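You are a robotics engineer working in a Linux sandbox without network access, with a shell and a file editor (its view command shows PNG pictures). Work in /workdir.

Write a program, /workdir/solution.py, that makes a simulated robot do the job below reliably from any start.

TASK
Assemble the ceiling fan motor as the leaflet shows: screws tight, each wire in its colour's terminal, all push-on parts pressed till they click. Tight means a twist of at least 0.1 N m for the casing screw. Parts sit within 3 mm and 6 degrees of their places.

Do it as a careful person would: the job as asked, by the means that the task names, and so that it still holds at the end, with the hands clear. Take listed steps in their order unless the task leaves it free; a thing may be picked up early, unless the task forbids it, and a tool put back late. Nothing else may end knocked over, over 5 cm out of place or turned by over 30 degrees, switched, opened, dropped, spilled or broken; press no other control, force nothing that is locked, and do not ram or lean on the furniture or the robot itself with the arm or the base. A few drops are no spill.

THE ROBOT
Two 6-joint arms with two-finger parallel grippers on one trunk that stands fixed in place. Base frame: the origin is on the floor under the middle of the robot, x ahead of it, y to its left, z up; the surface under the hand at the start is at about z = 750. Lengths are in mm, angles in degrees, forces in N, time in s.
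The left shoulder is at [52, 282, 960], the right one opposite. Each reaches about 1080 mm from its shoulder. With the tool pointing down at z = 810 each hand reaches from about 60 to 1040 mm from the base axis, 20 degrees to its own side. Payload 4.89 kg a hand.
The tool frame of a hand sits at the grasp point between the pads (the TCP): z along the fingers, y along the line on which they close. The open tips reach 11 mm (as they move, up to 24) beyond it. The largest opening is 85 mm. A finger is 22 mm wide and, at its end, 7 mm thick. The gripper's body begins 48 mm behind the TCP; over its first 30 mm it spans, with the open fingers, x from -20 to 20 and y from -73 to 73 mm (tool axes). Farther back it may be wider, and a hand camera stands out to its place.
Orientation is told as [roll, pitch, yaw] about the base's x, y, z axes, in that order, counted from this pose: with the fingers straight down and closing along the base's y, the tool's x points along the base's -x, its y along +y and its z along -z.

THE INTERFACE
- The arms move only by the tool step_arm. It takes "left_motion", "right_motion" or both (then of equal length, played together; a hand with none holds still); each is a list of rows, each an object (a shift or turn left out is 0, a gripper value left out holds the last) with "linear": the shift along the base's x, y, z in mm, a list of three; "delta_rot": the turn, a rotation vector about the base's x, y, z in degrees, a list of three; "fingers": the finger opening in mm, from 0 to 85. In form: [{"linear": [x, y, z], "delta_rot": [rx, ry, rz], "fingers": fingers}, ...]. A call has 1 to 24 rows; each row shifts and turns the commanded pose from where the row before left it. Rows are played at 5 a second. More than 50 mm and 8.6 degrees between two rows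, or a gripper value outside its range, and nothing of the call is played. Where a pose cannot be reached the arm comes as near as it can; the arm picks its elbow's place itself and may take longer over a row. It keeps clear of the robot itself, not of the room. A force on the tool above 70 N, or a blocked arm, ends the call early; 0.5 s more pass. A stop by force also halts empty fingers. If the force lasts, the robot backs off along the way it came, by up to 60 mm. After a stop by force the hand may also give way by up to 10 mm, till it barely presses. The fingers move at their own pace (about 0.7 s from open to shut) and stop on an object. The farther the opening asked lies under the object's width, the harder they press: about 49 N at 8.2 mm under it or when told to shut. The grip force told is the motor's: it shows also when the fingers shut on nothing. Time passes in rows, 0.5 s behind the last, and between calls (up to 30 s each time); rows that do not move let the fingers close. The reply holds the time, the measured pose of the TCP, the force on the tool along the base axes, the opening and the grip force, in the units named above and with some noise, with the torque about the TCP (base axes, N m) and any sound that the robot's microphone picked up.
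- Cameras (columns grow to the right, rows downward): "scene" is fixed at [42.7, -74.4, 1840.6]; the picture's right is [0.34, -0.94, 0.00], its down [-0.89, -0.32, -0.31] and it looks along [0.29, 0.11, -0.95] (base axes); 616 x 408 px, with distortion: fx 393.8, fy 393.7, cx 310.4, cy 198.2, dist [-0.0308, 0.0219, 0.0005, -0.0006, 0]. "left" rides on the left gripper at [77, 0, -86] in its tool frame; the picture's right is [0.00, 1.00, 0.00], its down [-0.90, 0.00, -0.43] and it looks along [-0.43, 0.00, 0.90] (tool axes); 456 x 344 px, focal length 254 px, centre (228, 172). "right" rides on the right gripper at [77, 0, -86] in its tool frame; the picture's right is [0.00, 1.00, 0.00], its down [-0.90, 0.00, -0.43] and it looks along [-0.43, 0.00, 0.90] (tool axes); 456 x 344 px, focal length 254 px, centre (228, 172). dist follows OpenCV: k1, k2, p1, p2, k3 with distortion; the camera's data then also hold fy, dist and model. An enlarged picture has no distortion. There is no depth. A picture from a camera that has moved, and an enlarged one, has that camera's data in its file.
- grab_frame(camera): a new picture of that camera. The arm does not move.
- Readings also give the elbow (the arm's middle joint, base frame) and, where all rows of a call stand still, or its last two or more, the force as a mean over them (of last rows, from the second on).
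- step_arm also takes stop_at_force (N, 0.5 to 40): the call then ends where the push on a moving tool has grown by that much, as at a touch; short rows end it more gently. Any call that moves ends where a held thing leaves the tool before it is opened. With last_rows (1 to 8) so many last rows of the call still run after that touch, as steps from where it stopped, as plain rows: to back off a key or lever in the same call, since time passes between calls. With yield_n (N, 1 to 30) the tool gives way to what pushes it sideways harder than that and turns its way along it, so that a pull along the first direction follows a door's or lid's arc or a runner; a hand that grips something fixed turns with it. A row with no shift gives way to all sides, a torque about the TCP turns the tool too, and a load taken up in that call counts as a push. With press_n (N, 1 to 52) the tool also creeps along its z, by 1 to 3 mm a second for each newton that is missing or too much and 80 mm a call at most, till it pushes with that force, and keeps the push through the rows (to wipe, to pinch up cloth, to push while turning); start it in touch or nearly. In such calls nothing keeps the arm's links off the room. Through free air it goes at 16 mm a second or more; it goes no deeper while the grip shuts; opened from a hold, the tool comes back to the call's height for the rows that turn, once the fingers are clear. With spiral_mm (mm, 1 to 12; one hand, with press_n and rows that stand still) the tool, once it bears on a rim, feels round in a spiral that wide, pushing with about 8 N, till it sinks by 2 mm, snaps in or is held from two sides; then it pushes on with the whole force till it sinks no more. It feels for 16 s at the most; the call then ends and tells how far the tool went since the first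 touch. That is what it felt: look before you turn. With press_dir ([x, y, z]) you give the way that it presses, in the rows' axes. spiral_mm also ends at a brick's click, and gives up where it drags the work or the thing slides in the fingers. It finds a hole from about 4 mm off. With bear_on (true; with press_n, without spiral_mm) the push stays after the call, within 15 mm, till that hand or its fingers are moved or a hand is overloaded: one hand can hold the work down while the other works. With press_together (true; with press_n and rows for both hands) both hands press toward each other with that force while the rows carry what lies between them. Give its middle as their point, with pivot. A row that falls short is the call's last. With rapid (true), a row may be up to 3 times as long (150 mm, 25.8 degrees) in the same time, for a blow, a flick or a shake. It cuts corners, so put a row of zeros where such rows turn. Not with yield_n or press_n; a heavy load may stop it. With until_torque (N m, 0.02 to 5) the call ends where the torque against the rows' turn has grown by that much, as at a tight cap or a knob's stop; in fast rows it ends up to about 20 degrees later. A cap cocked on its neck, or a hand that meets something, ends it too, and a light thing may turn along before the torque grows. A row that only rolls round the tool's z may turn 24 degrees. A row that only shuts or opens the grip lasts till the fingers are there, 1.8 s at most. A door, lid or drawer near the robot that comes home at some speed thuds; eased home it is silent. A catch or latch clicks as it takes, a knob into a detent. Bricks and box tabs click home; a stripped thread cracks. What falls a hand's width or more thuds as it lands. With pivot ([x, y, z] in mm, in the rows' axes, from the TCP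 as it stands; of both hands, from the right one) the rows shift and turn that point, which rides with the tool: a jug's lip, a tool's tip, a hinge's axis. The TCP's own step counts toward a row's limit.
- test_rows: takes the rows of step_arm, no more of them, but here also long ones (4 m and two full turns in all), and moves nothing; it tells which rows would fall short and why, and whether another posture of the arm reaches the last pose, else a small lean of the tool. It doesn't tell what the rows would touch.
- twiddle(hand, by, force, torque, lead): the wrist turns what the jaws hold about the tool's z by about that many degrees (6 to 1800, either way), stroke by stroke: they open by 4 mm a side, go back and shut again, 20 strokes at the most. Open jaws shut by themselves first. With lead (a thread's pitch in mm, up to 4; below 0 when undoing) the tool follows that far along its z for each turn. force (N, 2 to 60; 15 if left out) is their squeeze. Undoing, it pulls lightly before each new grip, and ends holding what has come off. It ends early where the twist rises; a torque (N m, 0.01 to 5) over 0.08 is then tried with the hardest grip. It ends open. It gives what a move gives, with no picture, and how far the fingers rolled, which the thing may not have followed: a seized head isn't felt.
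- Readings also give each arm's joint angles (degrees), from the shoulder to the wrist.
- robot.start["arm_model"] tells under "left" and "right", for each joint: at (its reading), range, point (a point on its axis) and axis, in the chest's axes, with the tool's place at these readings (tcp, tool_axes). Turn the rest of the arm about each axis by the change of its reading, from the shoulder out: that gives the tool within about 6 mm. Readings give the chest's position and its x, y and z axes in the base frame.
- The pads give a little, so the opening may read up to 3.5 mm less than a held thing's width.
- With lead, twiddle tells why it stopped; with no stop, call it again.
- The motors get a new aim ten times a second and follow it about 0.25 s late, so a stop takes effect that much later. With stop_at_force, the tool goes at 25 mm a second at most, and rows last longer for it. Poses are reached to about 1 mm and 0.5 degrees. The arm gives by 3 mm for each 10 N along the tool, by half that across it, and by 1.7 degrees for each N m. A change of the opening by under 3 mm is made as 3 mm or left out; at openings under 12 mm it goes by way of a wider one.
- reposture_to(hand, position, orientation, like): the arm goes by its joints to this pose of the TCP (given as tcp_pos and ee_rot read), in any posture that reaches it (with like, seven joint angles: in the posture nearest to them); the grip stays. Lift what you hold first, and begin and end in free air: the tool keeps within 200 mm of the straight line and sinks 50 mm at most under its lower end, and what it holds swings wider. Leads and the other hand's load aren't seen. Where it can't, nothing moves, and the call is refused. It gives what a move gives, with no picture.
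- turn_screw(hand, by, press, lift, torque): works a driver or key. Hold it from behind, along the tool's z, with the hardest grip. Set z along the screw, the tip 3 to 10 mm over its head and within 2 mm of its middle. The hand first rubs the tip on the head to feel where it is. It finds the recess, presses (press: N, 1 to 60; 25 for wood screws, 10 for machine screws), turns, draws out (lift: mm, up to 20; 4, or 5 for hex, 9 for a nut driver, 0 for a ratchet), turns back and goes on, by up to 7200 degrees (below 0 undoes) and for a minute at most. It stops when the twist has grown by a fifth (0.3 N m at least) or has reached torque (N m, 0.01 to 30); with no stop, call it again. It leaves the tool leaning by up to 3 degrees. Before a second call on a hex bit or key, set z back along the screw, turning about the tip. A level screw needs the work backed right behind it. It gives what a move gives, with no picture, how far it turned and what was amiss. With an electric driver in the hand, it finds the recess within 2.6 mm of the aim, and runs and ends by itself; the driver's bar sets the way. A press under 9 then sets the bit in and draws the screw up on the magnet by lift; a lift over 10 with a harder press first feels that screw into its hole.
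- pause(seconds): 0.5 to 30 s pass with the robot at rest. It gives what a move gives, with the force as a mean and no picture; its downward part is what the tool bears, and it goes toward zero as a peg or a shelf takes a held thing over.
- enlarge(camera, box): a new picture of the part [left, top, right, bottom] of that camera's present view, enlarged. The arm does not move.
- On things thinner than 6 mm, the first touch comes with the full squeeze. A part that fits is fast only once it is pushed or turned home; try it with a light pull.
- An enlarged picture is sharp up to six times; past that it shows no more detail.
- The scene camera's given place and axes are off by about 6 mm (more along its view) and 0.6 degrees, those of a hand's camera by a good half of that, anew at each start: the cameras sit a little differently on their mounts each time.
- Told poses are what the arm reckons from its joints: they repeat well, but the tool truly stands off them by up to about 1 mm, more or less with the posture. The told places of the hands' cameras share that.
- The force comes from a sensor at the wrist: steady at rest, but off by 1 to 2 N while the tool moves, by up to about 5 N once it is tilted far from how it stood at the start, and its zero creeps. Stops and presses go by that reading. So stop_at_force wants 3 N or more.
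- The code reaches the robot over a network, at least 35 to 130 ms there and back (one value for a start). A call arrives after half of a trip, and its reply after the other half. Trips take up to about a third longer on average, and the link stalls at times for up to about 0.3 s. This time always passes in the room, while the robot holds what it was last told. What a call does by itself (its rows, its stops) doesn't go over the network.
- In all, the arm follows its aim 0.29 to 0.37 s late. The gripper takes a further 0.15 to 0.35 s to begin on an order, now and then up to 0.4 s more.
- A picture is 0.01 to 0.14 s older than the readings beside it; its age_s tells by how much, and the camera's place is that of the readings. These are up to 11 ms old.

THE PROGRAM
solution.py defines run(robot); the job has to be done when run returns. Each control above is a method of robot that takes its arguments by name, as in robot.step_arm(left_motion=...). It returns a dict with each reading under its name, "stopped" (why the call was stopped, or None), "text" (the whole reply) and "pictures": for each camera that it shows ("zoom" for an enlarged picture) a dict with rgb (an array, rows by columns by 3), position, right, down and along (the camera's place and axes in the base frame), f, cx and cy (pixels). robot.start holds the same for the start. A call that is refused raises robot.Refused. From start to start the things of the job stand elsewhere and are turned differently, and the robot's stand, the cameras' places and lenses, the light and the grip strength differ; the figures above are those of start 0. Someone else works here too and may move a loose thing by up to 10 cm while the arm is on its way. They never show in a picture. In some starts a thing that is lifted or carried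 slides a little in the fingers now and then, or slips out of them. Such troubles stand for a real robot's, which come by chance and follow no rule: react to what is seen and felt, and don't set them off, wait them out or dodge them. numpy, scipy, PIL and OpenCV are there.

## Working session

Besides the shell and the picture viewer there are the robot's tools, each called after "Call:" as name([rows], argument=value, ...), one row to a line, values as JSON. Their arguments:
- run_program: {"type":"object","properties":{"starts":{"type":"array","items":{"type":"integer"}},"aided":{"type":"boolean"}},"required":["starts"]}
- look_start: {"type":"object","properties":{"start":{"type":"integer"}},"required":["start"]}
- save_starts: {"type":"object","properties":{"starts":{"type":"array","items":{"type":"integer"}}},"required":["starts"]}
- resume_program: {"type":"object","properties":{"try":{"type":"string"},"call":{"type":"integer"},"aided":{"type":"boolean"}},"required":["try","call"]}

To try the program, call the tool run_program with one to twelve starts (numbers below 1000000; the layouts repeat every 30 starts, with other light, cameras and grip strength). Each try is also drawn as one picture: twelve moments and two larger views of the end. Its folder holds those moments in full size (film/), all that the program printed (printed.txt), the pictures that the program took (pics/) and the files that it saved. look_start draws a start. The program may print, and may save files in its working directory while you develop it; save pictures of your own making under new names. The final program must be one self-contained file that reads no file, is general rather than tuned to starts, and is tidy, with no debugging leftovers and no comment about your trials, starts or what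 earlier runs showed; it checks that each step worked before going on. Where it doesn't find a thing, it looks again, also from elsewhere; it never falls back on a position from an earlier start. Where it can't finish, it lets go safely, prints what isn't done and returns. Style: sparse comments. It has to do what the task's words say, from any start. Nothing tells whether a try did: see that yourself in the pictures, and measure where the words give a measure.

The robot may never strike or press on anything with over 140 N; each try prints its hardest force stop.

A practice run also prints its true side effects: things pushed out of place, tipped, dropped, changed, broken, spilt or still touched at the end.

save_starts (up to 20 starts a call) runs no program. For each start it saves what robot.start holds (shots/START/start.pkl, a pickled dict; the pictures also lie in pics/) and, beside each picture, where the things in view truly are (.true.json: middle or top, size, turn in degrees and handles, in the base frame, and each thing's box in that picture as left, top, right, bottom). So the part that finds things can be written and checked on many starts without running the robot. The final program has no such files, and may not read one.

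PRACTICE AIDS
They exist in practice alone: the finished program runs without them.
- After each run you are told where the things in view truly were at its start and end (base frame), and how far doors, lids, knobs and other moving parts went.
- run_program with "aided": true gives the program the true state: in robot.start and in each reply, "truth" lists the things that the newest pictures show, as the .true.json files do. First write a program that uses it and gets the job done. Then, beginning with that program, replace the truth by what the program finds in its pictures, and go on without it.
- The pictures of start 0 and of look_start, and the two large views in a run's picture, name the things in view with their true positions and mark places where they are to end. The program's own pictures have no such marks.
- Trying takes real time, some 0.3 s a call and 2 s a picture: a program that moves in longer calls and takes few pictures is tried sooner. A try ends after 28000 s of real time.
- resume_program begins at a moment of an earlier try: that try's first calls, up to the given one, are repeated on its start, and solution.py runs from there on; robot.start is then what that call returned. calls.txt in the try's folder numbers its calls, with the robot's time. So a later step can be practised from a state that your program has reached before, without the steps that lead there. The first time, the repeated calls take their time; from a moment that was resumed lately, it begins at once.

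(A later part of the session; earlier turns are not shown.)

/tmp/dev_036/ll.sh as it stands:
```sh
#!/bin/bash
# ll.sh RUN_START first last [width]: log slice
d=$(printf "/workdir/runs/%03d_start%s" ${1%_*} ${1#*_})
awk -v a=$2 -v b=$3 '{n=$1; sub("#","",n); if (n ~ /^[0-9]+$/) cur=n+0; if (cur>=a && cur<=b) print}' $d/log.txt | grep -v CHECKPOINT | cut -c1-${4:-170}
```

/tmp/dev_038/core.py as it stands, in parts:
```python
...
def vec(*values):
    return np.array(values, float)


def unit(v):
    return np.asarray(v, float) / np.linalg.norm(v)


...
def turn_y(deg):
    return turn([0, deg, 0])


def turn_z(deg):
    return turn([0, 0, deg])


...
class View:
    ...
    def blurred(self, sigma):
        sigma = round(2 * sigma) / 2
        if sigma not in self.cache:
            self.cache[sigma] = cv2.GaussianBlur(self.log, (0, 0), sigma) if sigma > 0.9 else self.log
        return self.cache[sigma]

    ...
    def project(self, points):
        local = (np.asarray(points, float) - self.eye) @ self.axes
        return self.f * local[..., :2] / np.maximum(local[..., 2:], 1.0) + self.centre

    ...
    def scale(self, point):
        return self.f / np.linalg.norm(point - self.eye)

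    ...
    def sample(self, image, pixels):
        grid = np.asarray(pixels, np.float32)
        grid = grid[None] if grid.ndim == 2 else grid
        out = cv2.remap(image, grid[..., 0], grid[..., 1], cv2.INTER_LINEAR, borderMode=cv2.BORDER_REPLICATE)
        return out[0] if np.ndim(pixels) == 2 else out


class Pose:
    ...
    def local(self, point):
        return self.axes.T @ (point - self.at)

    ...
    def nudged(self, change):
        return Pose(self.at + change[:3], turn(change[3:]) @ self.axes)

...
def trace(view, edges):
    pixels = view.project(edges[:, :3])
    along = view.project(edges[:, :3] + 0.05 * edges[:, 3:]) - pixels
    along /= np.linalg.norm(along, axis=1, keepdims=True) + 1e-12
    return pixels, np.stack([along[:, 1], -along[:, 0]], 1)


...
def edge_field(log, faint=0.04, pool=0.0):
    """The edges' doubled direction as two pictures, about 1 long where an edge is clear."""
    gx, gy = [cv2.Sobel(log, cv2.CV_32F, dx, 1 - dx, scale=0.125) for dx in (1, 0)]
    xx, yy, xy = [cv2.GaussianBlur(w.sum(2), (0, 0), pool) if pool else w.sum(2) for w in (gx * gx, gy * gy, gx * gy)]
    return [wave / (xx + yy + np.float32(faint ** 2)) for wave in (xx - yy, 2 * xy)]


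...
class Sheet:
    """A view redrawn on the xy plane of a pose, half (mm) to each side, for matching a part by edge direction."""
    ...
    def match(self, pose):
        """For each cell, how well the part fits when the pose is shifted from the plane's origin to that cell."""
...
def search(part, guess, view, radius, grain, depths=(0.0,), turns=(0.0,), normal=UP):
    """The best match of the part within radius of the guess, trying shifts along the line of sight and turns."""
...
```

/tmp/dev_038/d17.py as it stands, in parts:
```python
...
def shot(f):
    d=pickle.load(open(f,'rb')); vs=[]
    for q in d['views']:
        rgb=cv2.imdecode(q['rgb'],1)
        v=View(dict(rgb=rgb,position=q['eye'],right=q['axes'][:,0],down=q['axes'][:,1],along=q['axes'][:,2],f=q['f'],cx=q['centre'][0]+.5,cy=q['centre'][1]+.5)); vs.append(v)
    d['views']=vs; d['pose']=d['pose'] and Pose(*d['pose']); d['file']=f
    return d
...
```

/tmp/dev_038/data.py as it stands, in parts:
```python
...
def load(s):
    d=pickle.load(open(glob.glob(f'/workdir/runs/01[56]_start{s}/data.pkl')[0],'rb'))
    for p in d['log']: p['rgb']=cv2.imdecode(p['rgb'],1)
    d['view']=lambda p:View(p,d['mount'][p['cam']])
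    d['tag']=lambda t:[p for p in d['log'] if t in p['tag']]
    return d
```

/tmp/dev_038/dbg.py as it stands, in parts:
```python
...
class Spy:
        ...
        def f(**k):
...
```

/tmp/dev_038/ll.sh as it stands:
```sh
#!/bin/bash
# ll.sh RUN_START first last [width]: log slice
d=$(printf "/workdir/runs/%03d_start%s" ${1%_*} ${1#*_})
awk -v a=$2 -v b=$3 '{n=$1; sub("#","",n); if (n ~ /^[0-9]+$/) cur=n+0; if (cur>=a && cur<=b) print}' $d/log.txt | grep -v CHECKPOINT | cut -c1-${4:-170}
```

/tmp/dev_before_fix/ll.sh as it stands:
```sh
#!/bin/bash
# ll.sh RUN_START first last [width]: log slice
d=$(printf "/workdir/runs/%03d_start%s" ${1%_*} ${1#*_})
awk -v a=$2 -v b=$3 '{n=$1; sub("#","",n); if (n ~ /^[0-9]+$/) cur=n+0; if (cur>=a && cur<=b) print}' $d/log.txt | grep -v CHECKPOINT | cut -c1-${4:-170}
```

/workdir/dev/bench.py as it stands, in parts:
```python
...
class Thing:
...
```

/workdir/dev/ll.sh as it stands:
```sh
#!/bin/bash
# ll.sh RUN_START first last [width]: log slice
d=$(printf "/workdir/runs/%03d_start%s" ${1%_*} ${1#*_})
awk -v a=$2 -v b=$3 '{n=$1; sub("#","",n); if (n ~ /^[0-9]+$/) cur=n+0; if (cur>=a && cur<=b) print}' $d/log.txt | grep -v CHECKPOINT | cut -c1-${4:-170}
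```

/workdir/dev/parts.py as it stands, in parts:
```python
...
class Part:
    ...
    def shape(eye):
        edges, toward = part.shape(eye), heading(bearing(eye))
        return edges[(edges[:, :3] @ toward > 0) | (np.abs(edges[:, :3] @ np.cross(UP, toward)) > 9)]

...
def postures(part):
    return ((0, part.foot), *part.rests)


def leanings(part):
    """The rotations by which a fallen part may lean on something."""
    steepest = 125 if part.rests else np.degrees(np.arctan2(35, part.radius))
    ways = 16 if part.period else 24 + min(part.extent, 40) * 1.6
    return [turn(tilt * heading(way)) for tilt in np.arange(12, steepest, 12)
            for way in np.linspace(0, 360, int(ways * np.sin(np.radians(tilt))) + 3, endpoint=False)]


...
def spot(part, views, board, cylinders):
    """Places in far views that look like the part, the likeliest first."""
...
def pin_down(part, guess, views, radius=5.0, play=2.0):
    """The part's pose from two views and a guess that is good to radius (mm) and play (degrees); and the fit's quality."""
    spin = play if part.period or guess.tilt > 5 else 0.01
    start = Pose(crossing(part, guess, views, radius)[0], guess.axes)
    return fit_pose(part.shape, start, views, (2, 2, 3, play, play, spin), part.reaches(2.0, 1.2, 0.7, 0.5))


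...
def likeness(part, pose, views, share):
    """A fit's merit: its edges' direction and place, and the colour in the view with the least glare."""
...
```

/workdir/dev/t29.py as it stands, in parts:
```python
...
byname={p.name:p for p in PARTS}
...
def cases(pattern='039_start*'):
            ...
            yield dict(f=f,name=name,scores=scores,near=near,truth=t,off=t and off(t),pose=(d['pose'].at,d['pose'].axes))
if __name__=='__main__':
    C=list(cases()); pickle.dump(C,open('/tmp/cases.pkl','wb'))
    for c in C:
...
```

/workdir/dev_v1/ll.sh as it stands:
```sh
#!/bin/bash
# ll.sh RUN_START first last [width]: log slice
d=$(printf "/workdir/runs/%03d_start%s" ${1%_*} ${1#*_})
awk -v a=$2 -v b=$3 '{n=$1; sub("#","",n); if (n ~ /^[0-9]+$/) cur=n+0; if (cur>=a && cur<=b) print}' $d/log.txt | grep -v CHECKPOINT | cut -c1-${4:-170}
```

```bash
cd /workdir && cat dev/t24.py; python3 dev/t24.py 2>&1 | tail -30
```

```text
import re,glob,collections,numpy as np,sys
D=collections.defaultdict(list); S=collections.defaultdict(list)
for lg in sorted(glob.glob(f'/workdir/runs/{sys.argv[1]}*/log.txt')):
    for l in open(lg):
        m=re.match(r'#\d+ t\d+ (measure|in hand) ([a-z ]+) <([-\d.]+),([-\d.]+),([-\d.]+) .*?> <([-\d.]+),([-\d.]+),([-\d.]+) t([\d.]+).*> ([\d.]+)',l)
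        if m:
            v=np.array(m.groups()[2:],float); D[m[1]+' '+m[2]].append((np.hypot(*(v[3:5]-v[:2])),v[5]-v[2],v[6],v[7]))
        m=re.match(r'#\d+ t\d+ (inspect [a-z ]+) (left|right) <.*> ([\d.]+)',l) or re.match(r'#\d+ t\d+ (measure (terminal )?holder) <.*> ([\d.]+)',l) or re.match(r'#\d+ t\d+ ((bit)) .* ([\d.]+)$',l)
        if m: S[m[1]].append(float(m[3]))
for k,v in sorted(D.items()):
    v=np.array(v); P=lambda c:np.percentile(v[:,c],[0,10,50,90,100]).round(2 if c==3 else 1)
    print(k,len(v),'lat',P(0)[2:],'dz',P(1),'share',P(3)[:3])
for k,v in sorted(S.items()): print(k,len(v),np.percentile(v,[0,10,25,50,90]).round(2))
Traceback (most recent call last):
  File "/workdir/dev/t24.py", line 3, in <module>
    for lg in sorted(glob.glob(f'/workdir/runs/{sys.argv[1]}*/log.txt')):
                                                ~~~~~~~~^^^
IndexError: list index out of range
```

```bash
cd /workdir && for p in "red bearing" "blue bearing" rotor stator spacer "upper casing" "stop collar" "terminal holder" capacitor "rubber cap" screwdriver "[a-z]* wire" screw; do echo -n "$p: "; grep -h -E "^#[0-9]+ t[0-9]+ inspect $p (left|right)" runs/03[268]_start*/log.txt | awk '{printf "%d\n", $NF*100+0.5}' | sort -n | awk '$1>=35' | uniq -c | awk '{printf "%s%s ", $2, ($1>1? "x"$1:"")}'; echo; done
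```

```text
red bearing: 71 73 87x2 91x2 92x2 93x4 94x3 95x9 96x6 97x2 98 
blue bearing: 88 90 91 92x4 93x4 94x4 95x8 96x3 97x2 
rotor: 47 48 49 50x2 51x2 54 56 57x2 59x2 60x2 78x2 81 82 83 84 85x2 86x4 87x10 88 89x2 90x2 91x3 92x3 
stator: 51 56 59 60x2 64 65 67 70 71x2 72x2 73x2 75x3 76x7 78x3 79x2 
spacer: 35 36 37 38x2 39x4 40x5 42 44 45x2 46x2 47x4 48x3 49 50 51 52 57 59 62x3 64x5 65 66 68 69 71x2 72x3 73x4 75x4 76x5 77 78x2 79 80 81 83x3 84x2 86 87x3 89 90x4 91 93 
upper casing: 80 81x4 82 83x4 84x4 85x8 86x3 87 
stop collar: 78 79x2 81x2 82x3 83x3 84x2 85x2 89 90 91 
terminal holder: 70 73 76 77x5 78 79x2 80x4 84x2 85 
capacitor: 59 63 70 72x2 74x3 75x3 76x2 78 79 81x2 82x2 83x4 84 85x2 87 88x2 91 
rubber cap: 71x2 74 80 86 87x4 88 89x2 90x2 91 92 94 
screwdriver: 56 59 60 62x2 64x2 65x2 66x4 67x7 68x3 69x5 71x5 72x2 73x3 74x2 75x2 76x2 
[a-z]* wire: 40 41 42 43 44 47 63 64 67 69 70 72x2 73x2 74 76x2 77x3 78x3 79x4 80x7 81x6 82x8 83x6 84x3 
screw: 35x2 36 37x4 38x2 41 43 44x3 46x2 48x5 49x2 52 53x2 54x2 55x2 58x2 60 62 63 64 65x4 66x2 67x5 68x5 69x8 70x5 71x5 72x6 73x7 74x7 75x6 76x3 77x6 78x6 79x4 80x6 81x7 82x3 83x7 84x6 85x10 86 87x4 88 89 90 
```

```bash
cd /workdir && cp -r dev /tmp/dev_039 && cat dev/sub.py && grep -n "likely_changes" dev/*.py | grep -v "^dev/t\|^dev/e" && cat > dev/t30.py <<'E'
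exec(open('/workdir/dev/t29.py').read().split("if __name__")[0])
def scatter(shape, guess, views, spread, blur, count=3000, seed=0):
    draws = np.random.default_rng(seed).standard_t(4, (count, 6)); draws[0]=0
    changes = draws * spread
    turns = Rotation.from_rotvec(changes[:, 3:], degrees=True).as_matrix()
    score=0
    for view in views:
        edges = guess.edges(shape(guess.local(view.eye)))
        edges = edges[np.linspace(0, len(edges) - 1, 120).astype(int)]
        angle = 2 * np.arctan2(*trace(view, edges)[1].T[::-1])
        pixels = view.project((edges[:, :3] - guess.at) @ turns.transpose(0, 2, 1) + guess.at + changes[:, None, :3])
        key=('f',round(2*blur * view.scale(guess.at)))
        if key not in view.cache: view.cache[key]=edge_field(view.blurred(blur * view.scale(guess.at)))
        cosine, sine = [view.sample(wave, pixels) for wave in view.cache[key]]
        score = score+(cosine * np.cos(angle) + sine * np.sin(angle)).mean(1)
    return changes[score.argmax()], score.max()/2
def fallen(part, views, near, level, radius):
    grain = 0.35 + part.extent / 70
    sight = unit(near - views[0].eye)
    G=[]
    for perch in range(0,66,13):
        for tilt, height in postures(part):
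            plane = Pose(near + sight * (level + perch+ height - near[2]) / sight[2])
            sheets = [Sheet(view, part, plane, radius + 20, grain) for view in views]
            for slope in (np.eye(3), *(leanings(part) if not tilt and not part.period else ())):
                for angle in part.turns(tilt, grain):
                    pose = Pose(plane.at, slope @ turn_z(angle) @ turn_y(tilt))
                    a,b=[s.match(pose) for s in sheets]
                    k=2*int(3.5/grain)+1
                    sc=np.where(sheets[0].distance<=radius,a+cv2.dilate(b,np.ones((k,k),np.uint8)),-1)
                    G.append((sc.max(),Pose(sheets[0].spot(*np.unravel_index(sc.argmax(), sc.shape)), pose.axes)))
    fits=[]
    for _,pose in sorted(G,key=lambda g:-g[0])[:12]:
        for k,(s,blur) in enumerate(((1,2),(.5,1.4),(.25,1),(.12,.6))):
            pose=pose.nudged(scatter(part.shape,pose,views,s*vec(2*grain,2*grain,4,7,7,3),blur*grain,seed=k)[0])
        pose, share = pin_down(part, pose, views, 1, 8)
        fits.append((pose, likeness(part, pose, views, share)))
    return max(fits,key=lambda f:f[1])
if __name__=='__main__':
  C=pickle.load(open('/tmp/cases.pkl','rb')); n=0
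  for c in C:
    part=byname[c['name']]; t=c['truth']
    there=t and c['off']<20+.25*part.extent
    if there and (c['scores'][0]<part.sure+.03):
        n+=1
        if n%2!=int(sys.argv[1]): continue
        v=shot(c['f'])['views']; t0=time.process_time()
        p,s=fallen(part,v,c['near'],762,12+.1*(2.1*part.extent+28))
        print(c['f'][23:-4],c['name'],c['scores'],'->',round(s,2),'off',round(c['off']),'err',round(np.linalg.norm(Thing(part,p).middle-t['centre'])),round(p.tilt),t['tilt'],round(time.process_time()-t0),'s',flush=True)
E
export OMP_NUM_THREADS=1; (python3 dev/t30.py 0 > /tmp/o0 & python3 dev/t30.py 1 > /tmp/o1; wait); sort /tmp/o0 /tmp/o1
```

```text
def sub(f, *pairs):
    s=open(f'/workdir/dev/{f}.py').read()
    for a,b in zip(pairs[::2],pairs[1::2]):
        assert s.count(a)==1,(f,a,s.count(a))
        s=s.replace(a,b)
    open(f'/workdir/dev/{f}.py','w').write(s)
dev/bench.py:77:            for start in likely_changes(shape, pads, view, doubt * spread, 0.3 + part.extent / 150)]
dev/core.py:293:def likely_changes(shape, guess, view, spread, blur, count=12000):
Still running in the background as job /tmp/bash_jobs.1000/c306da17cfe2 (pid 5372).
```

```bash
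sort /tmp/o0 /tmp/o1
```

```text
150/d0179 rotor [0.36, 0.39] -> 0.84 off 2 err 0 15 15 9 s
150/d0225 rotor [0.42, 0.42] -> 0.85 off 15 err 0 15 15 9 s
150/d0234 rotor [0.32, 0.39] -> 0.86 off 4 err 0 15 15 9 s
150/d0277 rotor [0.34, 0.75] -> 0.8 off 10 err 1 15 15 9 s
152/d0167 rotor [0.39, 0.42] -> 0.85 off 4 err 1 16 16 8 s
152/d0197 rotor [0.38, 0.38] -> 0.85 off 16 err 0 16 16 8 s
152/d0206 rotor [0.34, 0.39] -> 0.86 off 6 err 0 16 16 8 s
152/d0240 rotor [0.42, 0.42] -> 0.86 off 16 err 1 16 16 8 s
152/d0280 rotor [0.43, 0.43] -> 0.85 off 17 err 1 16 16 8 s
152/d0491 upper casing [0.44, 0.59] -> 0.68 off 32 err 1 10 10 7 s
152/d0500 upper casing [0.5, 0.7] -> 0.72 off 5 err 2 10 10 7 s
152/d1250 screw [0.42, 0.48] -> 0.53 off 19 err 9 25 31 61 s
152/d1259 screw [0.54, 0.54] -> 0.56 off 7 err 3 12 31 62 s
153/d0097 red bearing [0.33, 0.83] -> 0.86 off 3 err 1 42 42 15 s
154/d0167 rotor [0.25, 0.45] -> 0.9 off 4 err 1 13 13 9 s
154/d0214 rotor [0.26, 0.45] -> 0.89 off 12 err 1 13 13 9 s
154/d0223 rotor [0.23, 0.46] -> 0.89 off 7 err 1 13 13 9 s
154/d0317 rotor [0.34, 0.49] -> 0.88 off 5 err 1 13 13 9 s
154/d0371 rotor [0.24, 0.43] -> 0.87 off 13 err 1 13 13 9 s
154/d0380 rotor [0.24, 0.43] -> 0.89 off 7 err 1 13 13 9 s
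158/d0252 rotor [0.4, 0.77] -> 0.82 off 2 err 1 12 12 9 s
158/d0472 upper casing [0.23, 0.64] -> 0.67 off 38 err 1 10 10 7 s
160/d0110 red bearing [0.28, 0.87] -> 0.9 off 0 err 1 39 39 14 s
160/d0199 rotor [0.27, 0.41] -> 0.86 off 3 err 0 13 13 9 s
160/d0246 rotor [0.41, 0.46] -> 0.81 off 12 err 1 13 13 9 s
160/d0255 rotor [0.34, 0.41] -> 0.88 off 7 err 1 13 13 9 s
160/d0292 rotor [0.38, 0.38] -> 0.83 off 8 err 1 13 13 9 s
160/d0301 rotor [0.27, 0.43] -> 0.88 off 7 err 0 13 13 9 s
160/d0342 rotor [0.27, 0.81] -> 0.87 off 12 err 1 13 13 9 s
160/d0399 stator [0.25, 0.32] -> 0.19 off 41 err 27 25 9 74 s
161/d0158 rotor [0.24, 0.33] -> 0.77 off 31 err 1 17 17 9 s
161/d0167 rotor [0.26, 0.27] -> 0.8 off 3 err 1 17 17 9 s
161/d0208 rotor [0.3, 0.34] -> 0.81 off 20 err 1 17 17 9 s
161/d0217 rotor [0.35, 0.35] -> 0.79 off 5 err 1 17 17 9 s
161/d0534 upper casing [0.51, 0.72] -> 0.75 off 2 err 0 10 10 8 s
162/d0234 stator [0.41] -> 0.73 off 3 err 1 20 19 73 s
162/d0257 stator [0.43] -> 0.71 off 10 err 1 20 19 73 s
162/d0275 stator [0.42, 0.43] -> 0.72 off 4 err 1 20 19 73 s
162/d0284 stator [0.43, 0.43] -> 0.71 off 10 err 1 19 19 73 s
162/d0307 stator [0.44] -> 0.7 off 10 err 1 19 19 70 s
162/d0325 stator [0.42, 0.42] -> 0.72 off 4 err 1 19 19 72 s
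162/d0334 stator [0.42, 0.42] -> 0.7 off 11 err 1 19 19 72 s
162/d0357 stator [0.45] -> 0.71 off 9 err 1 20 19 70 s
162/d0384 stator [0.43, 0.43] -> 0.7 off 9 err 1 19 19 72 s
```

```bash
cd /workdir && for s in 153 161 158; do echo == $s; grep -E "^#|truth nylon" runs/039_start$s/log.txt | cut -c1-140 | grep -B4 -A14 "DROP terminal" | head -20; done; sort /tmp/o0 /tmp/o1 | tail -12
```

```text
== 153
#960 t1523 measure shaft <563.6,-39.3,888.8 t0.0 b0 y0.3> <563.5,-39.3,888.6 t0.4 b90 y0.3> 0.81
#965 t1528 inspect terminal holder left <403.7,-34.3,779.3 t0.4 b-151 y42.8> 0.80
   truth nylon terminal holder [399,-29,771] z[762,780] tilt 0 yaw -47
#966 t1528 pick terminal holder left <403.6,-34.3,790.3 t180.0 b0 y132.8> 23.50 37.50 1.57
#972 t1547 DROP terminal holder 8
#976 t1554 TROUBLE Trouble('the terminal holder slipped out')
#982 t1562 measure shaft <563.5,-39.3,888.8 t0.0 b0 y0.3> <563.4,-39.2,888.6 t0.4 b134 y0.3> 0.85
#987 t1566 inspect terminal holder left <541.3,-25.5,802.3 t1.8 b125 y68.5> 0.09
   truth nylon terminal holder [424,-37,771] z[762,780] tilt 180 yaw -95
#987 t1566 inspect terminal holder left <545.5,-53.2,807.3 t23.7 b31 y107.7> 0.11
   truth nylon terminal holder [424,-37,771] z[762,780] tilt 180 yaw -95
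#991 t1593 spot terminal holder ()
#998 t1606 inspect terminal holder right <433.3,-78.1,777.3 t3.3 b126 y-129.9> 0.03
   truth nylon terminal holder [424,-37,771] z[762,780] tilt 180 yaw -95
#1016 t1627 spot terminal holder ()
#1034 t1645 spot terminal holder ()
#1052 t1665 spot terminal holder ()
#1052 t1665 FAILED Stuck('the terminal holder is not to be found')
   truth nylon terminal holder [424.0, -37.0, 771.0] z[762.0, 780.0] tilt 180 yaw -95.0
== 161
#1046 t1634 measure shaft <565.5,-40.5,888.4 t0.0 b0 y0.4> <565.7,-40.7,887.9 t0.6 b179 y0.4> 0.87
#1053 t1646 inspect terminal holder right <388.6,-101.0,779.6 t0.5 b24 y11.3> 0.76
   truth nylon terminal holder [387,-95,771] z[762,780] tilt 0 yaw -79
#1054 t1646 pick terminal holder right <388.7,-101.0,790.6 t180.0 b0 y101.3> 23.50 37.50 2.62
#1062 t1668 DROP terminal holder 7
#1066 t1674 TROUBLE Trouble('the terminal holder slipped out')
#1072 t1682 measure shaft <565.7,-40.7,888.4 t0.0 b0 y0.4> <565.5,-40.6,887.8 t0.4 b-99 y0.4> 0.84
#1077 t1686 inspect terminal holder right <552.3,-47.6,774.3 t3.8 b177 y111.3> 0.09
   truth nylon terminal holder [419,-90,771] z[762,780] tilt 180 yaw -59
#1077 t1686 inspect terminal holder right <552.3,-47.6,774.3 t3.8 b177 y111.3> 0.09
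   truth nylon terminal holder [419,-90,771] z[762,780] tilt 180 yaw -59
#1081 t1713 spot terminal holder ()
#1086 t1718 inspect terminal holder right <404.2,-181.5,751.9 t0.3 b153 y-89.0> 0.01
   truth nylon terminal holder [419,-90,771] z[762,780] tilt 180 yaw -59
#1104 t1747 spot terminal holder ()
#1122 t1765 spot terminal holder ()
#1140 t1784 spot terminal holder ()
#1140 t1784 FAILED Stuck('the terminal holder is not to be found')
   truth nylon terminal holder [419.0, -90.0, 771.0] z[762.0, 780.0] tilt 180 yaw -59.0
== 158
#911 t1347 measure shaft <464.1,10.3,888.7 t0.0 b-0 y-0.2> <464.5,10.5,887.6 t0.6 b-6 y-0.2> 0.86
#918 t1359 inspect terminal holder right <304.0,-64.9,779.2 t0.2 b-29 y12.0> 0.78
   truth nylon terminal holder [303,-58,771] z[762,780] tilt 0 yaw -78
#919 t1359 pick terminal holder right <304.0,-64.9,790.2 t180.0 b0 y102.0> 23.50 37.50 2.60
#927 t1380 DROP terminal holder 5
#931 t1387 TROUBLE Trouble('the terminal holder slipped out')
#937 t1394 measure shaft <464.5,10.5,888.7 t0.0 b-0 y-0.2> <464.4,10.3,888.1 t0.6 b-2 y-0.2> 0.86
#942 t1399 inspect terminal holder right <354.7,-45.3,787.0 t11.9 b-79 y9.5> 0.72
   truth nylon terminal holder [353,-37,780] z[762,798] tilt 12 yaw -80
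#943 t1399 pick terminal holder right <355.1,-47.5,797.7 t168.1 b101 y-78.2> 23.50 31.50 480.92
#950 t1412 TROUBLE Trouble('a finger met something beside the terminal holder')
#956 t1419 measure shaft <464.4,10.3,888.7 t0.0 b-0 y-0.2> <464.5,10.5,887.9 t0.7 b15 y-0.2> 0.84
#961 t1424 inspect terminal holder right <354.5,-45.4,787.2 t12.3 b-80 y9.7> 0.73
   truth nylon terminal holder [353,-37,780] z[762,798] tilt 12 yaw -80
#962 t1424 pick terminal holder right <354.9,-47.7,797.9 t167.7 b100 y-80.4> 23.50 31.50 611.79
#968 t1435 TROUBLE Trouble('a finger met something beside the terminal holder')
#974 t1443 measure shaft <464.5,10.5,888.7 t0.0 b-0 y-0.2> <464.6,10.3,887.7 t0.7 b-5 y-0.2> 0.85
#979 t1448 inspect terminal holder right <355.0,-45.4,786.4 t11.7 b-80 y9.3> 0.69
   truth nylon terminal holder [353,-37,780] z[762,798] tilt 12 yaw -80
161/d0217 rotor [0.35, 0.35] -> 0.79 off 5 err 1 17 17 9 s
161/d0534 upper casing [0.51, 0.72] -> 0.75 off 2 err 0 10 10 8 s
162/d0234 stator [0.41] -> 0.73 off 3 err 1 20 19 73 s
162/d0257 stator [0.43] -> 0.71 off 10 err 1 20 19 73 s
162/d0275 stator [0.42, 0.43] -> 0.72 off 4 err 1 20 19 73 s
162/d0284 stator [0.43, 0.43] -> 0.71 off 10 err 1 19 19 73 s
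162/d0307 stator [0.44] -> 0.7 off 10 err 1 19 19 70 s
162/d0325 stator [0.42, 0.42] -> 0.72 off 4 err 1 19 19 72 s
162/d0334 stator [0.42, 0.42] -> 0.7 off 11 err 1 19 19 72 s
162/d0357 stator [0.45] -> 0.71 off 9 err 1 20 19 70 s
162/d0384 stator [0.43, 0.43] -> 0.7 off 9 err 1 19 19 72 s
167/d0177 rotor [0.32, 0.87] -> 0.9 off 2 err 1 6 6 9 s
```

```bash
cd /workdir && dev/ll.sh 39_161 217 262 190; 
```

```text
#217 t292 inspect rotor right <592.0,-145.5,789.8 t2.7 b-82 y0.0> 0.35
   truth fan rotor [594,-146,794] z[762,826] tilt 17 yaw -75
#217 t292 inspect rotor right <592.0,-145.5,789.8 t2.7 b-82 y0.0> 0.35
   truth fan rotor [594,-146,794] z[762,826] tilt 17 yaw -75
  218 R16  p[429.0,-360.6,1440.9] r[0.0,-0.3,0.2] F[-0.6,-0.5,-0.5] op84.8 g0 
  219 test l left hand would fall short: row 2, 3, 4 (row 2: joint 3 at its end (1 is at the shoulder); short by 24.0 mm and 0.0 degrees; another posture of the ar
  221 L24  f=85 p[825.3,45.8,1043.7] r[0.1,0.0,41.4] F[0.0,0.4,0.3] op85.2 g0 
  222 L4  p[832.8,39.8,1042.9] r[-0.1,-0.2,42.2] F[1.0,-0.8,-0.2] op85.2 g0 left hand out of reach, approached as far as the arm can: row 1 (row 1: joint 3 at its end (1 is at the shoulder);
  223 L7  f=85 p[832.6,39.0,1041.4] r[-0.1,-0.2,42.7] F[0.0,0.2,0.4] op85.2 g0 left hand out of reach, approached as far as the arm can: row 1 (row 1: joint 3 at its end (1 is at the shoulde
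#223 t306 TROUBLE Trouble('the left arm fell short')
  225 L1  p[832.5,39.1,1043.0] r[-0.2,-0.2,42.7] F[-0.4,0.0,0.2] op85.2 g0 
  226 L16  f=85 p[631.9,-40.5,861.0] r[0.1,0.1,0.0] F[0.0,-0.2,0.1] op85.2 g0 
  228 L6  f=85 p[567.3,-39.8,844.0] r[0.1,0.1,0.0] F[0.3,0.1,1.0] op85.2 g0 
#229 t313 measure red bearing <563.8,-40.0,776.6 t0.0 b0 y0.1> <564.1,-39.7,776.8 t0.6 b38 y0.1> 0.92
   truth red-sealed bearing [564,-40,772] z[767,777] tilt 0 yaw -105
  230 test l left hand would fall short: row 2, 3, 4 (row 2: joint 3 at its end (1 is at the shoulder); short by 14.0 mm and 0.0 degrees; another posture of the ar
  232 L1  p[567.2,-39.9,850.3] r[0.1,0.1,0.0] F[0.1,-0.1,-0.4] op85.2 g0 
  233 L17  f=85 p[822.3,13.7,1041.1] r[-0.5,-0.3,39.4] F[-0.2,-0.5,-0.3] op85.2 g0 left hand out of reach, approached as far as the arm can: row 14 (row 14: joint 3 at its end (1 is at the s
  234 L1  p[821.3,14.0,1043.4] r[-0.5,-0.4,39.4] F[0.2,-0.4,-0.2] op85.2 g0 
  235 L9  f=85 p[822.5,13.9,1042.3] r[-0.6,-0.4,39.4] F[0.7,-0.4,0.2] op85.2 g0 left hand out of reach, approached as far as the arm can: row 2 (row 2: joint 3 at its end (1 is at the should
#235 t320 TROUBLE Trouble('the left arm fell short')
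  237 L15  f=85 p[631.8,-40.3,860.6] r[-0.1,0.1,0.2] F[0.8,-0.7,0.0] op85.2 g0 
  239 L6  f=85 p[566.6,-39.9,844.2] r[-0.1,0.0,-0.3] F[0.3,-0.2,0.0] op85.2 g0 
#240 t325 measure red bearing <563.8,-40.0,776.6 t0.0 b0 y0.1> <564.3,-39.8,776.0 t0.7 b157 y0.1> 0.94
   truth red-sealed bearing [564,-40,772] z[767,777] tilt 0 yaw -105
  241 test l left hand would fall short: row 2, 3, 4 (row 2: joint 3 at its end (1 is at the shoulder); short by 16.0 mm and 0.0 degrees; another posture of the ar
  243 L1  p[566.4,-40.0,850.3] r[-0.1,-0.1,-0.3] F[-0.1,-0.5,-0.2] op85.2 g0 
  244 L17  f=85 p[818.3,12.6,1041.6] r[-0.1,0.2,39.3] F[0.6,-0.4,-0.4] op85.2 g0 left hand out of reach, approached as far as the arm can: row 14 (row 14: joint 3 at its end (1 is at the sho
  245 L1  p[818.2,12.9,1042.7] r[-0.2,0.1,39.2] F[1.3,-0.9,-0.2] op85.2 g0 
  246 L8  f=85 p[818.2,12.8,1042.7] r[-0.2,0.1,39.2] F[0.8,-0.5,-0.2] op85.2 g0 left hand out of reach, approached as far as the arm can: row 2 (row 2: joint 3 at its end (1 is at the should
#246 t332 TROUBLE Trouble('the left arm fell short')
  248 L15  f=85 p[632.0,-40.5,860.5] r[0.0,0.0,0.1] F[0.5,0.2,0.3] op85.2 g0 
  250 L6  f=85 p[566.9,-40.2,844.4] r[0.0,0.0,0.1] F[0.7,-1.3,0.3] op85.2 g0 
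#251 t338 measure red bearing <563.8,-40.0,776.6 t0.0 b0 y0.1> <564.3,-39.8,776.5 t0.4 b-140 y0.1> 0.93
   truth red-sealed bearing [564,-40,772] z[767,777] tilt 0 yaw -105
  252 test l left hand would fall short: row 2, 3, 4 (row 2: joint 3 at its end (1 is at the shoulder); short by 15.0 mm and 0.0 degrees; another posture of the ar
  254 L1  p[567.2,-39.9,850.3] r[0.0,-0.1,0.1] F[0.4,-0.4,0.1] op85.2 g0 
  255 L17  f=85 p[821.2,13.3,1041.7] r[-0.4,-0.2,39.7] F[0.3,-0.3,0.7] op85.2 g0 left hand out of reach, approached as far as the arm can: row 14 (row 14: joint 3 at its end (1 is at the sho
  256 L1  p[820.7,13.8,1042.7] r[-0.4,-0.2,39.7] F[0.2,-0.3,0.4] op85.2 g0 
  257 L9  f=85 p[821.3,13.2,1042.5] r[-0.6,-0.2,39.7] F[0.2,0.1,0.9] op85.2 g0 left hand out of reach, approached as far as the arm can: row 2 (row 2: joint 3 at its end (1 is at the shoulde
#257 t344 TROUBLE Trouble('the left arm fell short')
  259 L14  f=85 p[632.0,-39.5,860.7] r[-0.1,0.2,0.2] F[0.5,-0.8,0.9] op85.2 g0 
  261 L6  f=85 p[566.6,-40.3,844.2] r[0.3,-0.1,-0.3] F[0.2,-0.5,0.1] op85.2 g0 
#262 t350 measure red bearing <563.8,-40.0,776.6 t0.0 b0 y0.1> <564.2,-40.0,776.7 t0.3 b1 y0.1> 0.92
   truth red-sealed bearing [564,-40,772] z[767,777] tilt 0 yaw -105
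```

```bash
cd /workdir && grep -E "^#|truth red-s" runs/039_start158/log.txt | cut -c1-140 | grep -B4 -A22 "DROP red b" | head -28;  grep -E "^#|truth stop" runs/039_start160/log.txt | cut -c1-140 | grep -B4 -A12 "DROP stop" | head -18; grep -E "^#|truth blue-s" runs/039_start162/log.txt | cut -c1-140 | grep -B4 -A22 "DROP blue b" | head -28
```

```text
#59 t97 measure bearing seat <463.4,10.1,772.9 t0.0 b0 y0.1> <464.2,10.2,772.5 t0.3 b168 y0.1> 0.96
#76 t115 inspect red bearing right <314.3,355.4,779.1 t0.3 b-141 y-0.0> 0.91
   truth red-sealed bearing [314,355,775] z[770,780] tilt 0 yaw -90
#77 t115 pick red bearing right <314.2,355.3,797.5 t180.0 b0 y180.0> 32 46 0.00
#84 t127 DROP red bearing 4
#88 t133 TROUBLE Trouble('the red bearing slipped out')
#95 t142 measure bearing seat <463.4,10.1,772.9 t0.0 b0 y0.1> <464.0,10.1,772.7 t0.2 b-147 y0.1> 0.96
#101 t154 inspect red bearing left <331.0,269.8,796.9 t1.2 b-76 y-0.0> 0.02
   truth red-sealed bearing [323,333,778] z[757,799] tilt 90 yaw -158
#101 t154 inspect red bearing left <327.1,283.5,788.2 t64.0 b-8 y1.2> 0.02
   truth red-sealed bearing [323,333,778] z[757,799] tilt 90 yaw -158
#105 t159 spot red bearing ()
#111 t170 inspect red bearing right <517.7,-398.0,787.5 t50.8 b-88 y1.9> 0.19
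   truth red-sealed bearing [323,333,778] z[757,799] tilt 90 yaw -158
#117 t176 inspect red bearing right <449.6,-394.5,770.6 t1.7 b151 y-0.0> 0.16
   truth red-sealed bearing [323,333,778] z[757,799] tilt 90 yaw -158
#135 t193 spot red bearing ()
#153 t210 spot red bearing (([52.0,-418.0] 0.40) ([-21.0,-410.0] 0.40))
#158 t217 inspect red bearing right <519.2,-397.2,785.3 t50.6 b-90 y0.0> 0.23
   truth red-sealed bearing [323,333,778] z[757,799] tilt 90 yaw -158
#162 t220 spot red bearing ()
#167 t226 inspect red bearing right <440.7,-397.8,779.4 t2.9 b-176 y0.0> 0.16
   truth red-sealed bearing [323,333,778] z[757,799] tilt 90 yaw -158
#173 t231 inspect red bearing right <518.8,-398.9,793.6 t3.4 b-25 y-0.0> 0.17
   truth red-sealed bearing [323,333,778] z[757,799] tilt 90 yaw -158
#191 t249 spot red bearing (([-24.0,-409.0] 0.43) ([55.0,-413.0] 0.39))
#196 t255 inspect red bearing right <449.9,-394.4,769.3 t2.5 b149 y-0.0> 0.16
#930 t1397 measure shaft <414.3,-40.1,888.7 t0.0 b-0 y-0.1> <414.5,-40.1,888.4 t0.4 b164 y-0.1> 0.87
#937 t1410 inspect stop collar left <264.2,110.1,780.0 t2.5 b-63 y0.0> 0.78
   truth stop collar [264,110,775] z[770,780] tilt 0 yaw -90
#938 t1410 pick stop collar left <264.5,109.5,795.8 t180.0 b0 y180.0> 25.50 39.50 0.00
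#946 t1421 DROP stop collar 9
#950 t1428 TROUBLE Trouble('the stop collar slipped out')
#956 t1433 measure shaft <414.5,-40.1,888.7 t0.0 b-0 y-0.1> <414.2,-40.2,888.9 t0.0 b-65 y-0.1> 0.87
#961 t1438 inspect stop collar left <405.3,-11.3,762.7 t0.6 b152 y0.0> 0.05
   truth stop collar [370,3,824] z[819,829] tilt 0 yaw -90
#961 t1438 inspect stop collar left <400.0,-29.8,812.9 t63.1 b-36 y-0.2> 0.23
   truth stop collar [370,3,824] z[819,829] tilt 0 yaw -90
#965 t1442 spot stop collar ()
#971 t1453 inspect stop collar right <550.8,-402.9,778.6 t4.6 b13 y0.0> 0.15
   truth stop collar [370,3,824] z[819,829] tilt 0 yaw -90
#971 t1453 inspect stop collar right <549.9,-404.0,775.3 t34.6 b21 y-0.3> 0.28
   truth stop collar [370,3,824] z[819,829] tilt 0 yaw -90
#979 t1470 inspect stop collar left <221.6,-377.1,774.7 t16.5 b-176 y0.0> 0.14
#591 t860 measure shaft <464.1,-40.3,889.0 t0.0 b0 y0.1> <466.4,-39.8,889.2 t1.4 b180 y0.1> 0.71
#596 t865 inspect blue bearing left <313.8,234.8,780.5 t0.4 b-95 y0.0> 0.91
   truth blue-sealed bearing [314,235,775] z[770,781] tilt 0 yaw -90
#597 t865 pick blue bearing left <313.8,234.6,798.6 t180.0 b0 y180.0> 35 49 0.00
#605 t877 DROP blue bearing 9
#609 t884 TROUBLE Trouble('the blue bearing slipped out')
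#615 t890 measure shaft <466.4,-39.8,889.0 t0.0 b0 y0.1> <466.6,-39.9,888.8 t0.9 b-177 y0.1> 0.76
#621 t895 inspect blue bearing left <423.1,41.6,794.6 t2.2 b-20 y-0.0> 0.05
   truth blue-sealed bearing [402,78,767] z[762,773] tilt 0 yaw -90
#621 t895 inspect blue bearing left <405.7,70.0,773.1 t60.4 b-44 y0.3> 0.12
   truth blue-sealed bearing [402,78,767] z[762,773] tilt 0 yaw -90
#625 t900 spot blue bearing (([-61.0,118.0] 0.97))
#630 t904 inspect blue bearing left <401.9,77.9,772.6 t0.2 b-104 y-0.0> 0.90
   truth blue-sealed bearing [402,78,767] z[762,773] tilt 0 yaw -90
#631 t904 pick blue bearing left <401.9,77.9,790.7 t180.0 b0 y135.0> 35 49 6.89
#642 t920 in hand blue bearing <0.1,0.6,18.1 t179.6 b-119 y167.7> <0.0,-0.2,18.0 t179.7 b173 y31.4> 0.94
   truth blue-sealed bearing [466,-40,905] z[900,911] tilt 1 yaw -45
#646 t932 insert 5.47 [466.6,-39.7,854.8]
#646 t932 let go 5.47 0
#655 t945 thumb 0 5.97
#657 t947 TROUBLE Trouble('the left arm was stopped on its way')
#665 t959 thumb 0 5.67
#667 t961 TROUBLE Trouble('the left arm was stopped on its way')
#675 t972 thumb 0 5.67
#676 t973 NOT HOME <466.6,-39.9,842.5 t0.0 b0 y0.1>
#676 t973 pick blue bearing left <466.6,-39.9,860.6 t180.0 b0 y180.0> 35 43 6.00
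#692 t1000 measure shaft <466.6,-39.9,889.0 t0.0 b0 y0.1> <461.3,-44.0,881.4 t0.6 b-120 y0.1> 0.30
```

```bash
cd /workdir && python3 - <<'E'
import re,glob
for lg in sorted(glob.glob('runs/03[2689]_start*/log.txt')):
    L=[l for l in open(lg) if l.startswith('#')]
    on=False; out=[]
    for l in L:
        if 'STEP' in l: on='blue bearing' in l
        elif on:
            m=re.search(r'measure shaft <([-\d.]+),([-\d.]+).*> <([-\d.]+),([-\d.]+)',l)
            if m: out.append(f"sh({(float(m[3])-14+25)%50-25:.1f},{(float(m[4])-10+25)%50-25:.1f})")
            m=re.search(r'(insert [-\d.]+|spiral [-\d.]+|thumb \d [-\d.]+|NOT HOME)',l)
            if m: out.append(m[1])
    print(lg[5:17],' '.join(out)[:150])
E
dev/ll.sh 39_162 642 692 200
```

```text
032_start10/ sh(-0.4,-0.1) thumb 1 0.52
032_start11/ sh(0.0,-0.2) thumb 1 0.63
032_start12/ sh(0.3,0.5) thumb 1 0.42
032_start13/ 
032_start14/ sh(0.0,-0.4) thumb 1 1.05
032_start15/ 
032_start16/ sh(-0.4,0.6) thumb 1 0.19
032_start17/ 
032_start18/ 
032_start19/ sh(0.8,0.4) thumb 1 0.27
036_start41/ sh(0.2,-1.2) insert 1.02 thumb 1 -0.53
036_start43/ sh(0.5,0.7) insert 0.83 thumb 1 -1.37
036_start44/ sh(-0.1,0.1) insert 1.79 thumb 1 -0.05
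036_start45/ sh(-0.4,-0.6) insert 0.14 thumb 1 -1.12
036_start46/ sh(0.0,-0.3) insert 0.04 thumb 1 -0.71
036_start47/ sh(0.5,0.3) sh(0.4,0.2) insert 1.17 thumb 1 -0.20
036_start48/ sh(0.0,0.6) insert 0.67 thumb 1 -0.88
036_start49/ sh(0.6,0.9) insert 0.68 thumb 1 -0.64
036_start61/ sh(-0.4,-0.7) insert 1.26 thumb 1 -0.93
036_start69/ sh(-0.2,-0.3) insert 0.64 thumb 1 -0.84
038_start121 sh(-0.9,-0.8) insert 0.52 thumb 1 -0.96
038_start125 sh(0.3,-0.1) insert 0.59 thumb 1 -1.22
038_start126 sh(0.3,-0.6) insert 1.12 thumb 1 -0.72
038_start127 sh(0.3,0.2) insert 0.53 thumb 1 -1.12
038_start129 
038_start133 sh(0.6,0.3) insert 1.25 thumb 1 -0.28
038_start134 sh(0.3,-0.4) insert 1.09 thumb 1 -0.74
038_start135 sh(-0.3,0.7) sh(-0.7,0.7) insert 0.83 thumb 1 -1.58
038_start136 sh(-0.2,0.1) insert 0.08 thumb 1 -0.37
038_start137 sh(0.0,0.4) insert 1.10 thumb 1 -0.66
038_start138 sh(0.0,-0.3) insert 1.47 thumb 1 -0.26
038_start139 
039_start150 sh(0.2,-0.2) sh(0.6,-0.1) insert 0.89 thumb 1 -0.57
039_start152 sh(-1.0,1.2) sh(-0.8,1.2) insert 9.22 spiral 7.81 sh(12.3,-6.8) sh(6.5,-5.2) sh(10.4,-8.2) sh(11.9,-6.9) sh(12.1,-8.4) insert 17.82 spiral 16.13 spira
039_start153 sh(0.0,0.4) sh(-0.1,0.3) insert 0.13 thumb 1 -0.41
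039_start154 sh(-0.1,-0.1) sh(-0.2,-0.2) insert 1.99 thumb 1 -0.02
039_start158 sh(0.2,0.3) sh(0.3,0.3) sh(0.4,0.3) insert 1.19 thumb 1 0.18
039_start160 sh(0.6,0.2) sh(0.4,0.1) insert 0.53 thumb 1 -0.37
039_start161 sh(1.2,-0.7) sh(1.4,-0.5) insert 5.93 spiral 0.73 thumb 1 -0.01
039_start162 sh(2.4,0.2) sh(2.6,0.1) insert 5.47 thumb 0 5.97 thumb 0 5.67 thumb 0 5.67 NOT HOME sh(-2.7,-4.0) sh(5.5,-2.8) sh(-0.3,5.2) sh(-3.4,-2.3) sh(3.3,-4.2)
039_start167 
039_start169 sh(-1.0,-2.3) sh(-0.8,-2.5) insert 1.16 thumb 1 -0.29
#642 t920 in hand blue bearing <0.1,0.6,18.1 t179.6 b-119 y167.7> <0.0,-0.2,18.0 t179.7 b173 y31.4> 0.94
   truth blue-sealed bearing [466,-40,905] z[900,911] tilt 1 yaw -45
  643 L2  p[467.0,-39.5,928.3] r[0.3,0.0,0.2] F[0.5,-0.8,-0.4] op33.6 g51 
  644 L2  p[466.9,-39.4,928.3] r[0.0,-0.4,0.2] F[0.6,-0.2,-0.3] op33.6 g52 
  645 L24 stop_at_force=8 p[467.0,-39.5,880.9] r[0.0,-0.4,0.2] F[1.1,-0.3,-0.1] op33.6 g51 
  646 L13 stop_at_force=8 p[466.8,-39.7,860.3] r[0.0,-0.3,0.2] F[0.3,-0.9,0.2] op33.6 g51 TOUCH
#646 t932 insert 5.47 [466.6,-39.7,854.8]
#646 t932 let go 5.47 0
  647 L1  f=42 p[466.8,-39.7,860.4] r[0.0,-0.4,0.2] F[0.4,-0.8,0.4] op41.6 g0 
  648 L1  p[465.9,-40.3,879.0] r[-0.4,-0.1,0.2] F[0.3,-0.9,-0.1] op41.6 g0 
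  649 L1  f=22 p[465.9,-40.2,879.3] r[-0.4,0.0,0.2] F[0.5,-0.9,0.0] op21.7 g0 
  650 L11 stop_at_force=5.0 p[467.2,-40.2,866.7] r[0.4,0.0,0.2] F[0.8,-0.2,1.1] op21.7 g0 TOUCH
  651 L4 press_n=15 p[467.2,-40.5,866.3] r[0.4,-0.2,0.3] F[-2.1,2.0,14.0] op22.0 g1 
  652 L4 press_n=28 p[467.1,-40.7,866.5] r[0.5,-0.5,0.3] F[-5.4,4.3,27.5] op22.4 g4 
  653 L4 press_n=40 p[467.2,-40.6,866.5] r[0.5,-0.9,0.1] F[-8.8,7.9,41.3] op21.3 g11 
  654 L4 press_n=50 p[467.2,-40.7,866.5] r[0.3,-1.0,0.1] F[-8.8,7.1,49.7] op21.3 g11 
  655 L4 press_n=2 p[467.2,-40.3,866.9] r[0.2,0.0,0.0] F[-0.1,-0.5,2.8] op19.2 g0 
#655 t945 thumb 0 5.97
  656 L1  p[466.1,-39.6,877.4] r[0.2,0.1,0.0] F[1.2,-0.5,0.1] op22.4 g1 stopped in row 1 (left hand): the held thing left the tool; the commanded pose is now the measured one
  657 L3  p[466.1,-39.5,877.3] r[0.3,0.1,0.0] F[0.8,-0.8,-0.1] op22.0 g0 
#657 t947 TROUBLE Trouble('the left arm was stopped on its way')
  658 L1  p[467.2,-40.1,879.3] r[0.3,0.1,0.0] F[0.1,-0.3,0.0] op22.0 g0 
  659 L1  f=22 p[467.1,-40.1,879.2] r[0.3,0.1,0.0] F[0.3,-0.2,0.2] op22.0 g0 
  660 L11 stop_at_force=5.0 p[466.9,-40.1,866.5] r[0.0,-0.3,0.0] F[0.6,-0.4,0.4] op22.0 g0 TOUCH
  661 L4 press_n=15 p[467.0,-40.2,866.2] r[-0.3,-0.3,0.1] F[-2.6,2.4,14.2] op22.4 g1 
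  662 L4 press_n=28 p[466.9,-40.4,866.1] r[-0.2,-0.5,0.1] F[-5.2,4.2,27.3] op22.8 g4 
  663 L4 press_n=40 p[466.9,-40.4,866.1] r[-0.1,-0.8,0.2] F[-8.6,7.1,41.5] op21.3 g11 
  664 L4 press_n=50 p[466.8,-40.4,866.0] r[-0.1,-1.0,0.2] F[-10.5,8.4,50.3] op21.3 g11 
  665 L4 press_n=2 p[467.0,-40.1,866.6] r[-0.2,0.0,0.1] F[0.5,-0.6,3.2] op19.2 g0 
#665 t959 thumb 0 5.67
  666 L1  p[466.2,-39.2,877.7] r[-0.2,0.0,0.1] F[0.7,-0.6,-0.3] op22.0 g0 stopped in row 1 (left hand): the held thing left the tool; the commanded pose is now the measured one
  667 L3  p[466.1,-39.2,877.8] r[-0.2,0.1,0.1] F[0.7,-0.5,-0.1] op22.0 g0 
#667 t961 TROUBLE Trouble('the left arm was stopped on its way')
  668 L1  p[466.7,-40.0,878.8] r[-0.2,0.1,0.1] F[0.9,-1.2,0.4] op22.0 g0 
  669 L1  f=22 p[466.8,-40.0,878.8] r[-0.2,0.1,0.1] F[1.1,-1.2,0.4] op22.0 g0 
  670 L11 stop_at_force=5.0 p[466.7,-40.2,866.8] r[0.3,-0.2,0.1] F[0.9,0.1,1.2] op22.0 g0 TOUCH
  671 L4 press_n=15 p[466.6,-40.4,866.4] r[0.2,-0.5,0.1] F[-3.3,3.2,16.3] op22.4 g3 
  672 L4 press_n=28 p[466.5,-40.6,866.3] r[0.3,-0.8,0.2] F[-5.5,5.0,27.6] op23.1 g4 
  673 L4 press_n=40 p[467.3,-41.7,866.6] r[0.5,-1.1,0.2] F[1.0,-0.7,0.8] op22.0 g0 stops so far: 1, the hardest at 70 N stopped in row 4 (left hand): the force on the tool passed its limit at 70 N (th
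  674 L4 press_n=50 p[467.1,-41.8,866.1] r[0.4,-1.9,0.4] F[-11.2,7.2,48.6] op22.0 g14 stops so far: 1, the hardest at 70 N
  675 L4 press_n=2 p[467.1,-41.5,866.6] r[0.4,-1.1,0.3] F[0.5,-0.6,0.6] op22.0 g0 stops so far: 1, the hardest at 70 N stopped in row 4 (left hand): the held thing left the tool; the commanded pose is
#675 t972 thumb 0 5.67
  676 L1  p[467.0,-39.9,878.9] r[-0.1,-0.1,0.3] F[0.7,-0.5,-0.5] op22.0 g0 stops so far: 1, the hardest at 70 N
#676 t973 NOT HOME <466.6,-39.9,842.5 t0.0 b0 y0.1>
#676 t973 pick blue bearing left <466.6,-39.9,860.6 t180.0 b0 y180.0> 35 43 6.00
  677 L1  p[467.2,-39.7,922.4] r[-0.1,-0.1,0.3] F[0.4,-0.4,-0.8] op22.0 g0 stops so far: 1, the hardest at 70 N
  678 L3  f=43 p[466.0,-40.5,921.4] r[-0.1,-0.1,-0.2] F[0.5,-0.9,0.3] op43.0 g0 stops so far: 1, the hardest at 70 N
  679 L10 stop_at_force=5.0 p[467.5,-38.9,875.6] r[0.2,0.3,-0.2] F[0.7,-0.2,-0.1] op43.0 g0 stops so far: 1, the hardest at 70 N
  680 L2  p[465.9,-40.3,874.8] r[-0.1,-0.1,0.3] F[1.0,-0.2,0.5] op43.0 g0 stops so far: 1, the hardest at 70 N
  681 L2  p[466.7,-39.5,875.0] r[-0.1,-0.1,-0.2] F[1.2,-0.7,0.3] op43.0 g0 stops so far: 1, the hardest at 70 N
  682 L8 stop_at_force=4 p[466.9,-39.8,860.7] r[0.2,0.3,0.4] F[0.9,-0.1,0.5] op43.0 g0 stops so far: 1, the hardest at 70 N
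  683 L1  f=0 p[466.9,-40.2,860.9] r[0.1,0.3,0.4] F[0.8,-1.6,0.5] op33.6 g52 stops so far: 1, the hardest at 70 N
  684 L1  p[466.9,-40.2,860.9] r[0.1,0.3,0.4] F[0.8,-1.4,0.5] op33.6 g52 stops so far: 1, the hardest at 70 N
  685 L5  p[467.2,-40.2,885.5] r[0.1,0.3,0.4] F[1.1,-0.8,0.1] op15.7 g52 stops so far: 1, the hardest at 70 N stopped in row 5 (left hand): the held thing left the tool; the commanded pose is now the 
  686 L3  p[467.2,-40.2,885.5] r[0.2,0.3,0.4] F[0.9,-0.6,-0.3] op15.7 g52 stops so far: 1, the hardest at 70 N
  687 L17  p[429.3,359.9,1440.2] r[-0.1,0.0,0.2] F[0.9,-1.0,-15.8] op15.7 g52 stops so far: 1, the hardest at 70 N
  689 R23  f=85 p[535.3,-40.3,971.3] r[-0.1,0.0,0.1] F[0.7,-0.1,0.3] op85.0 g0 stops so far: 1, the hardest at 70 N
  691 R6  f=85 p[470.8,-40.0,955.2] r[-0.1,0.1,0.1] F[0.6,0.1,0.2] op85.0 g0 stops so far: 1, the hardest at 70 N
#692 t1000 measure shaft <466.6,-39.9,889.0 t0.0 b0 y0.1> <461.3,-44.0,881.4 t0.6 b-120 y0.1> 0.30
   truth wound stator [430,360,1382] z[1322,1443] tilt 0 yaw -78
```

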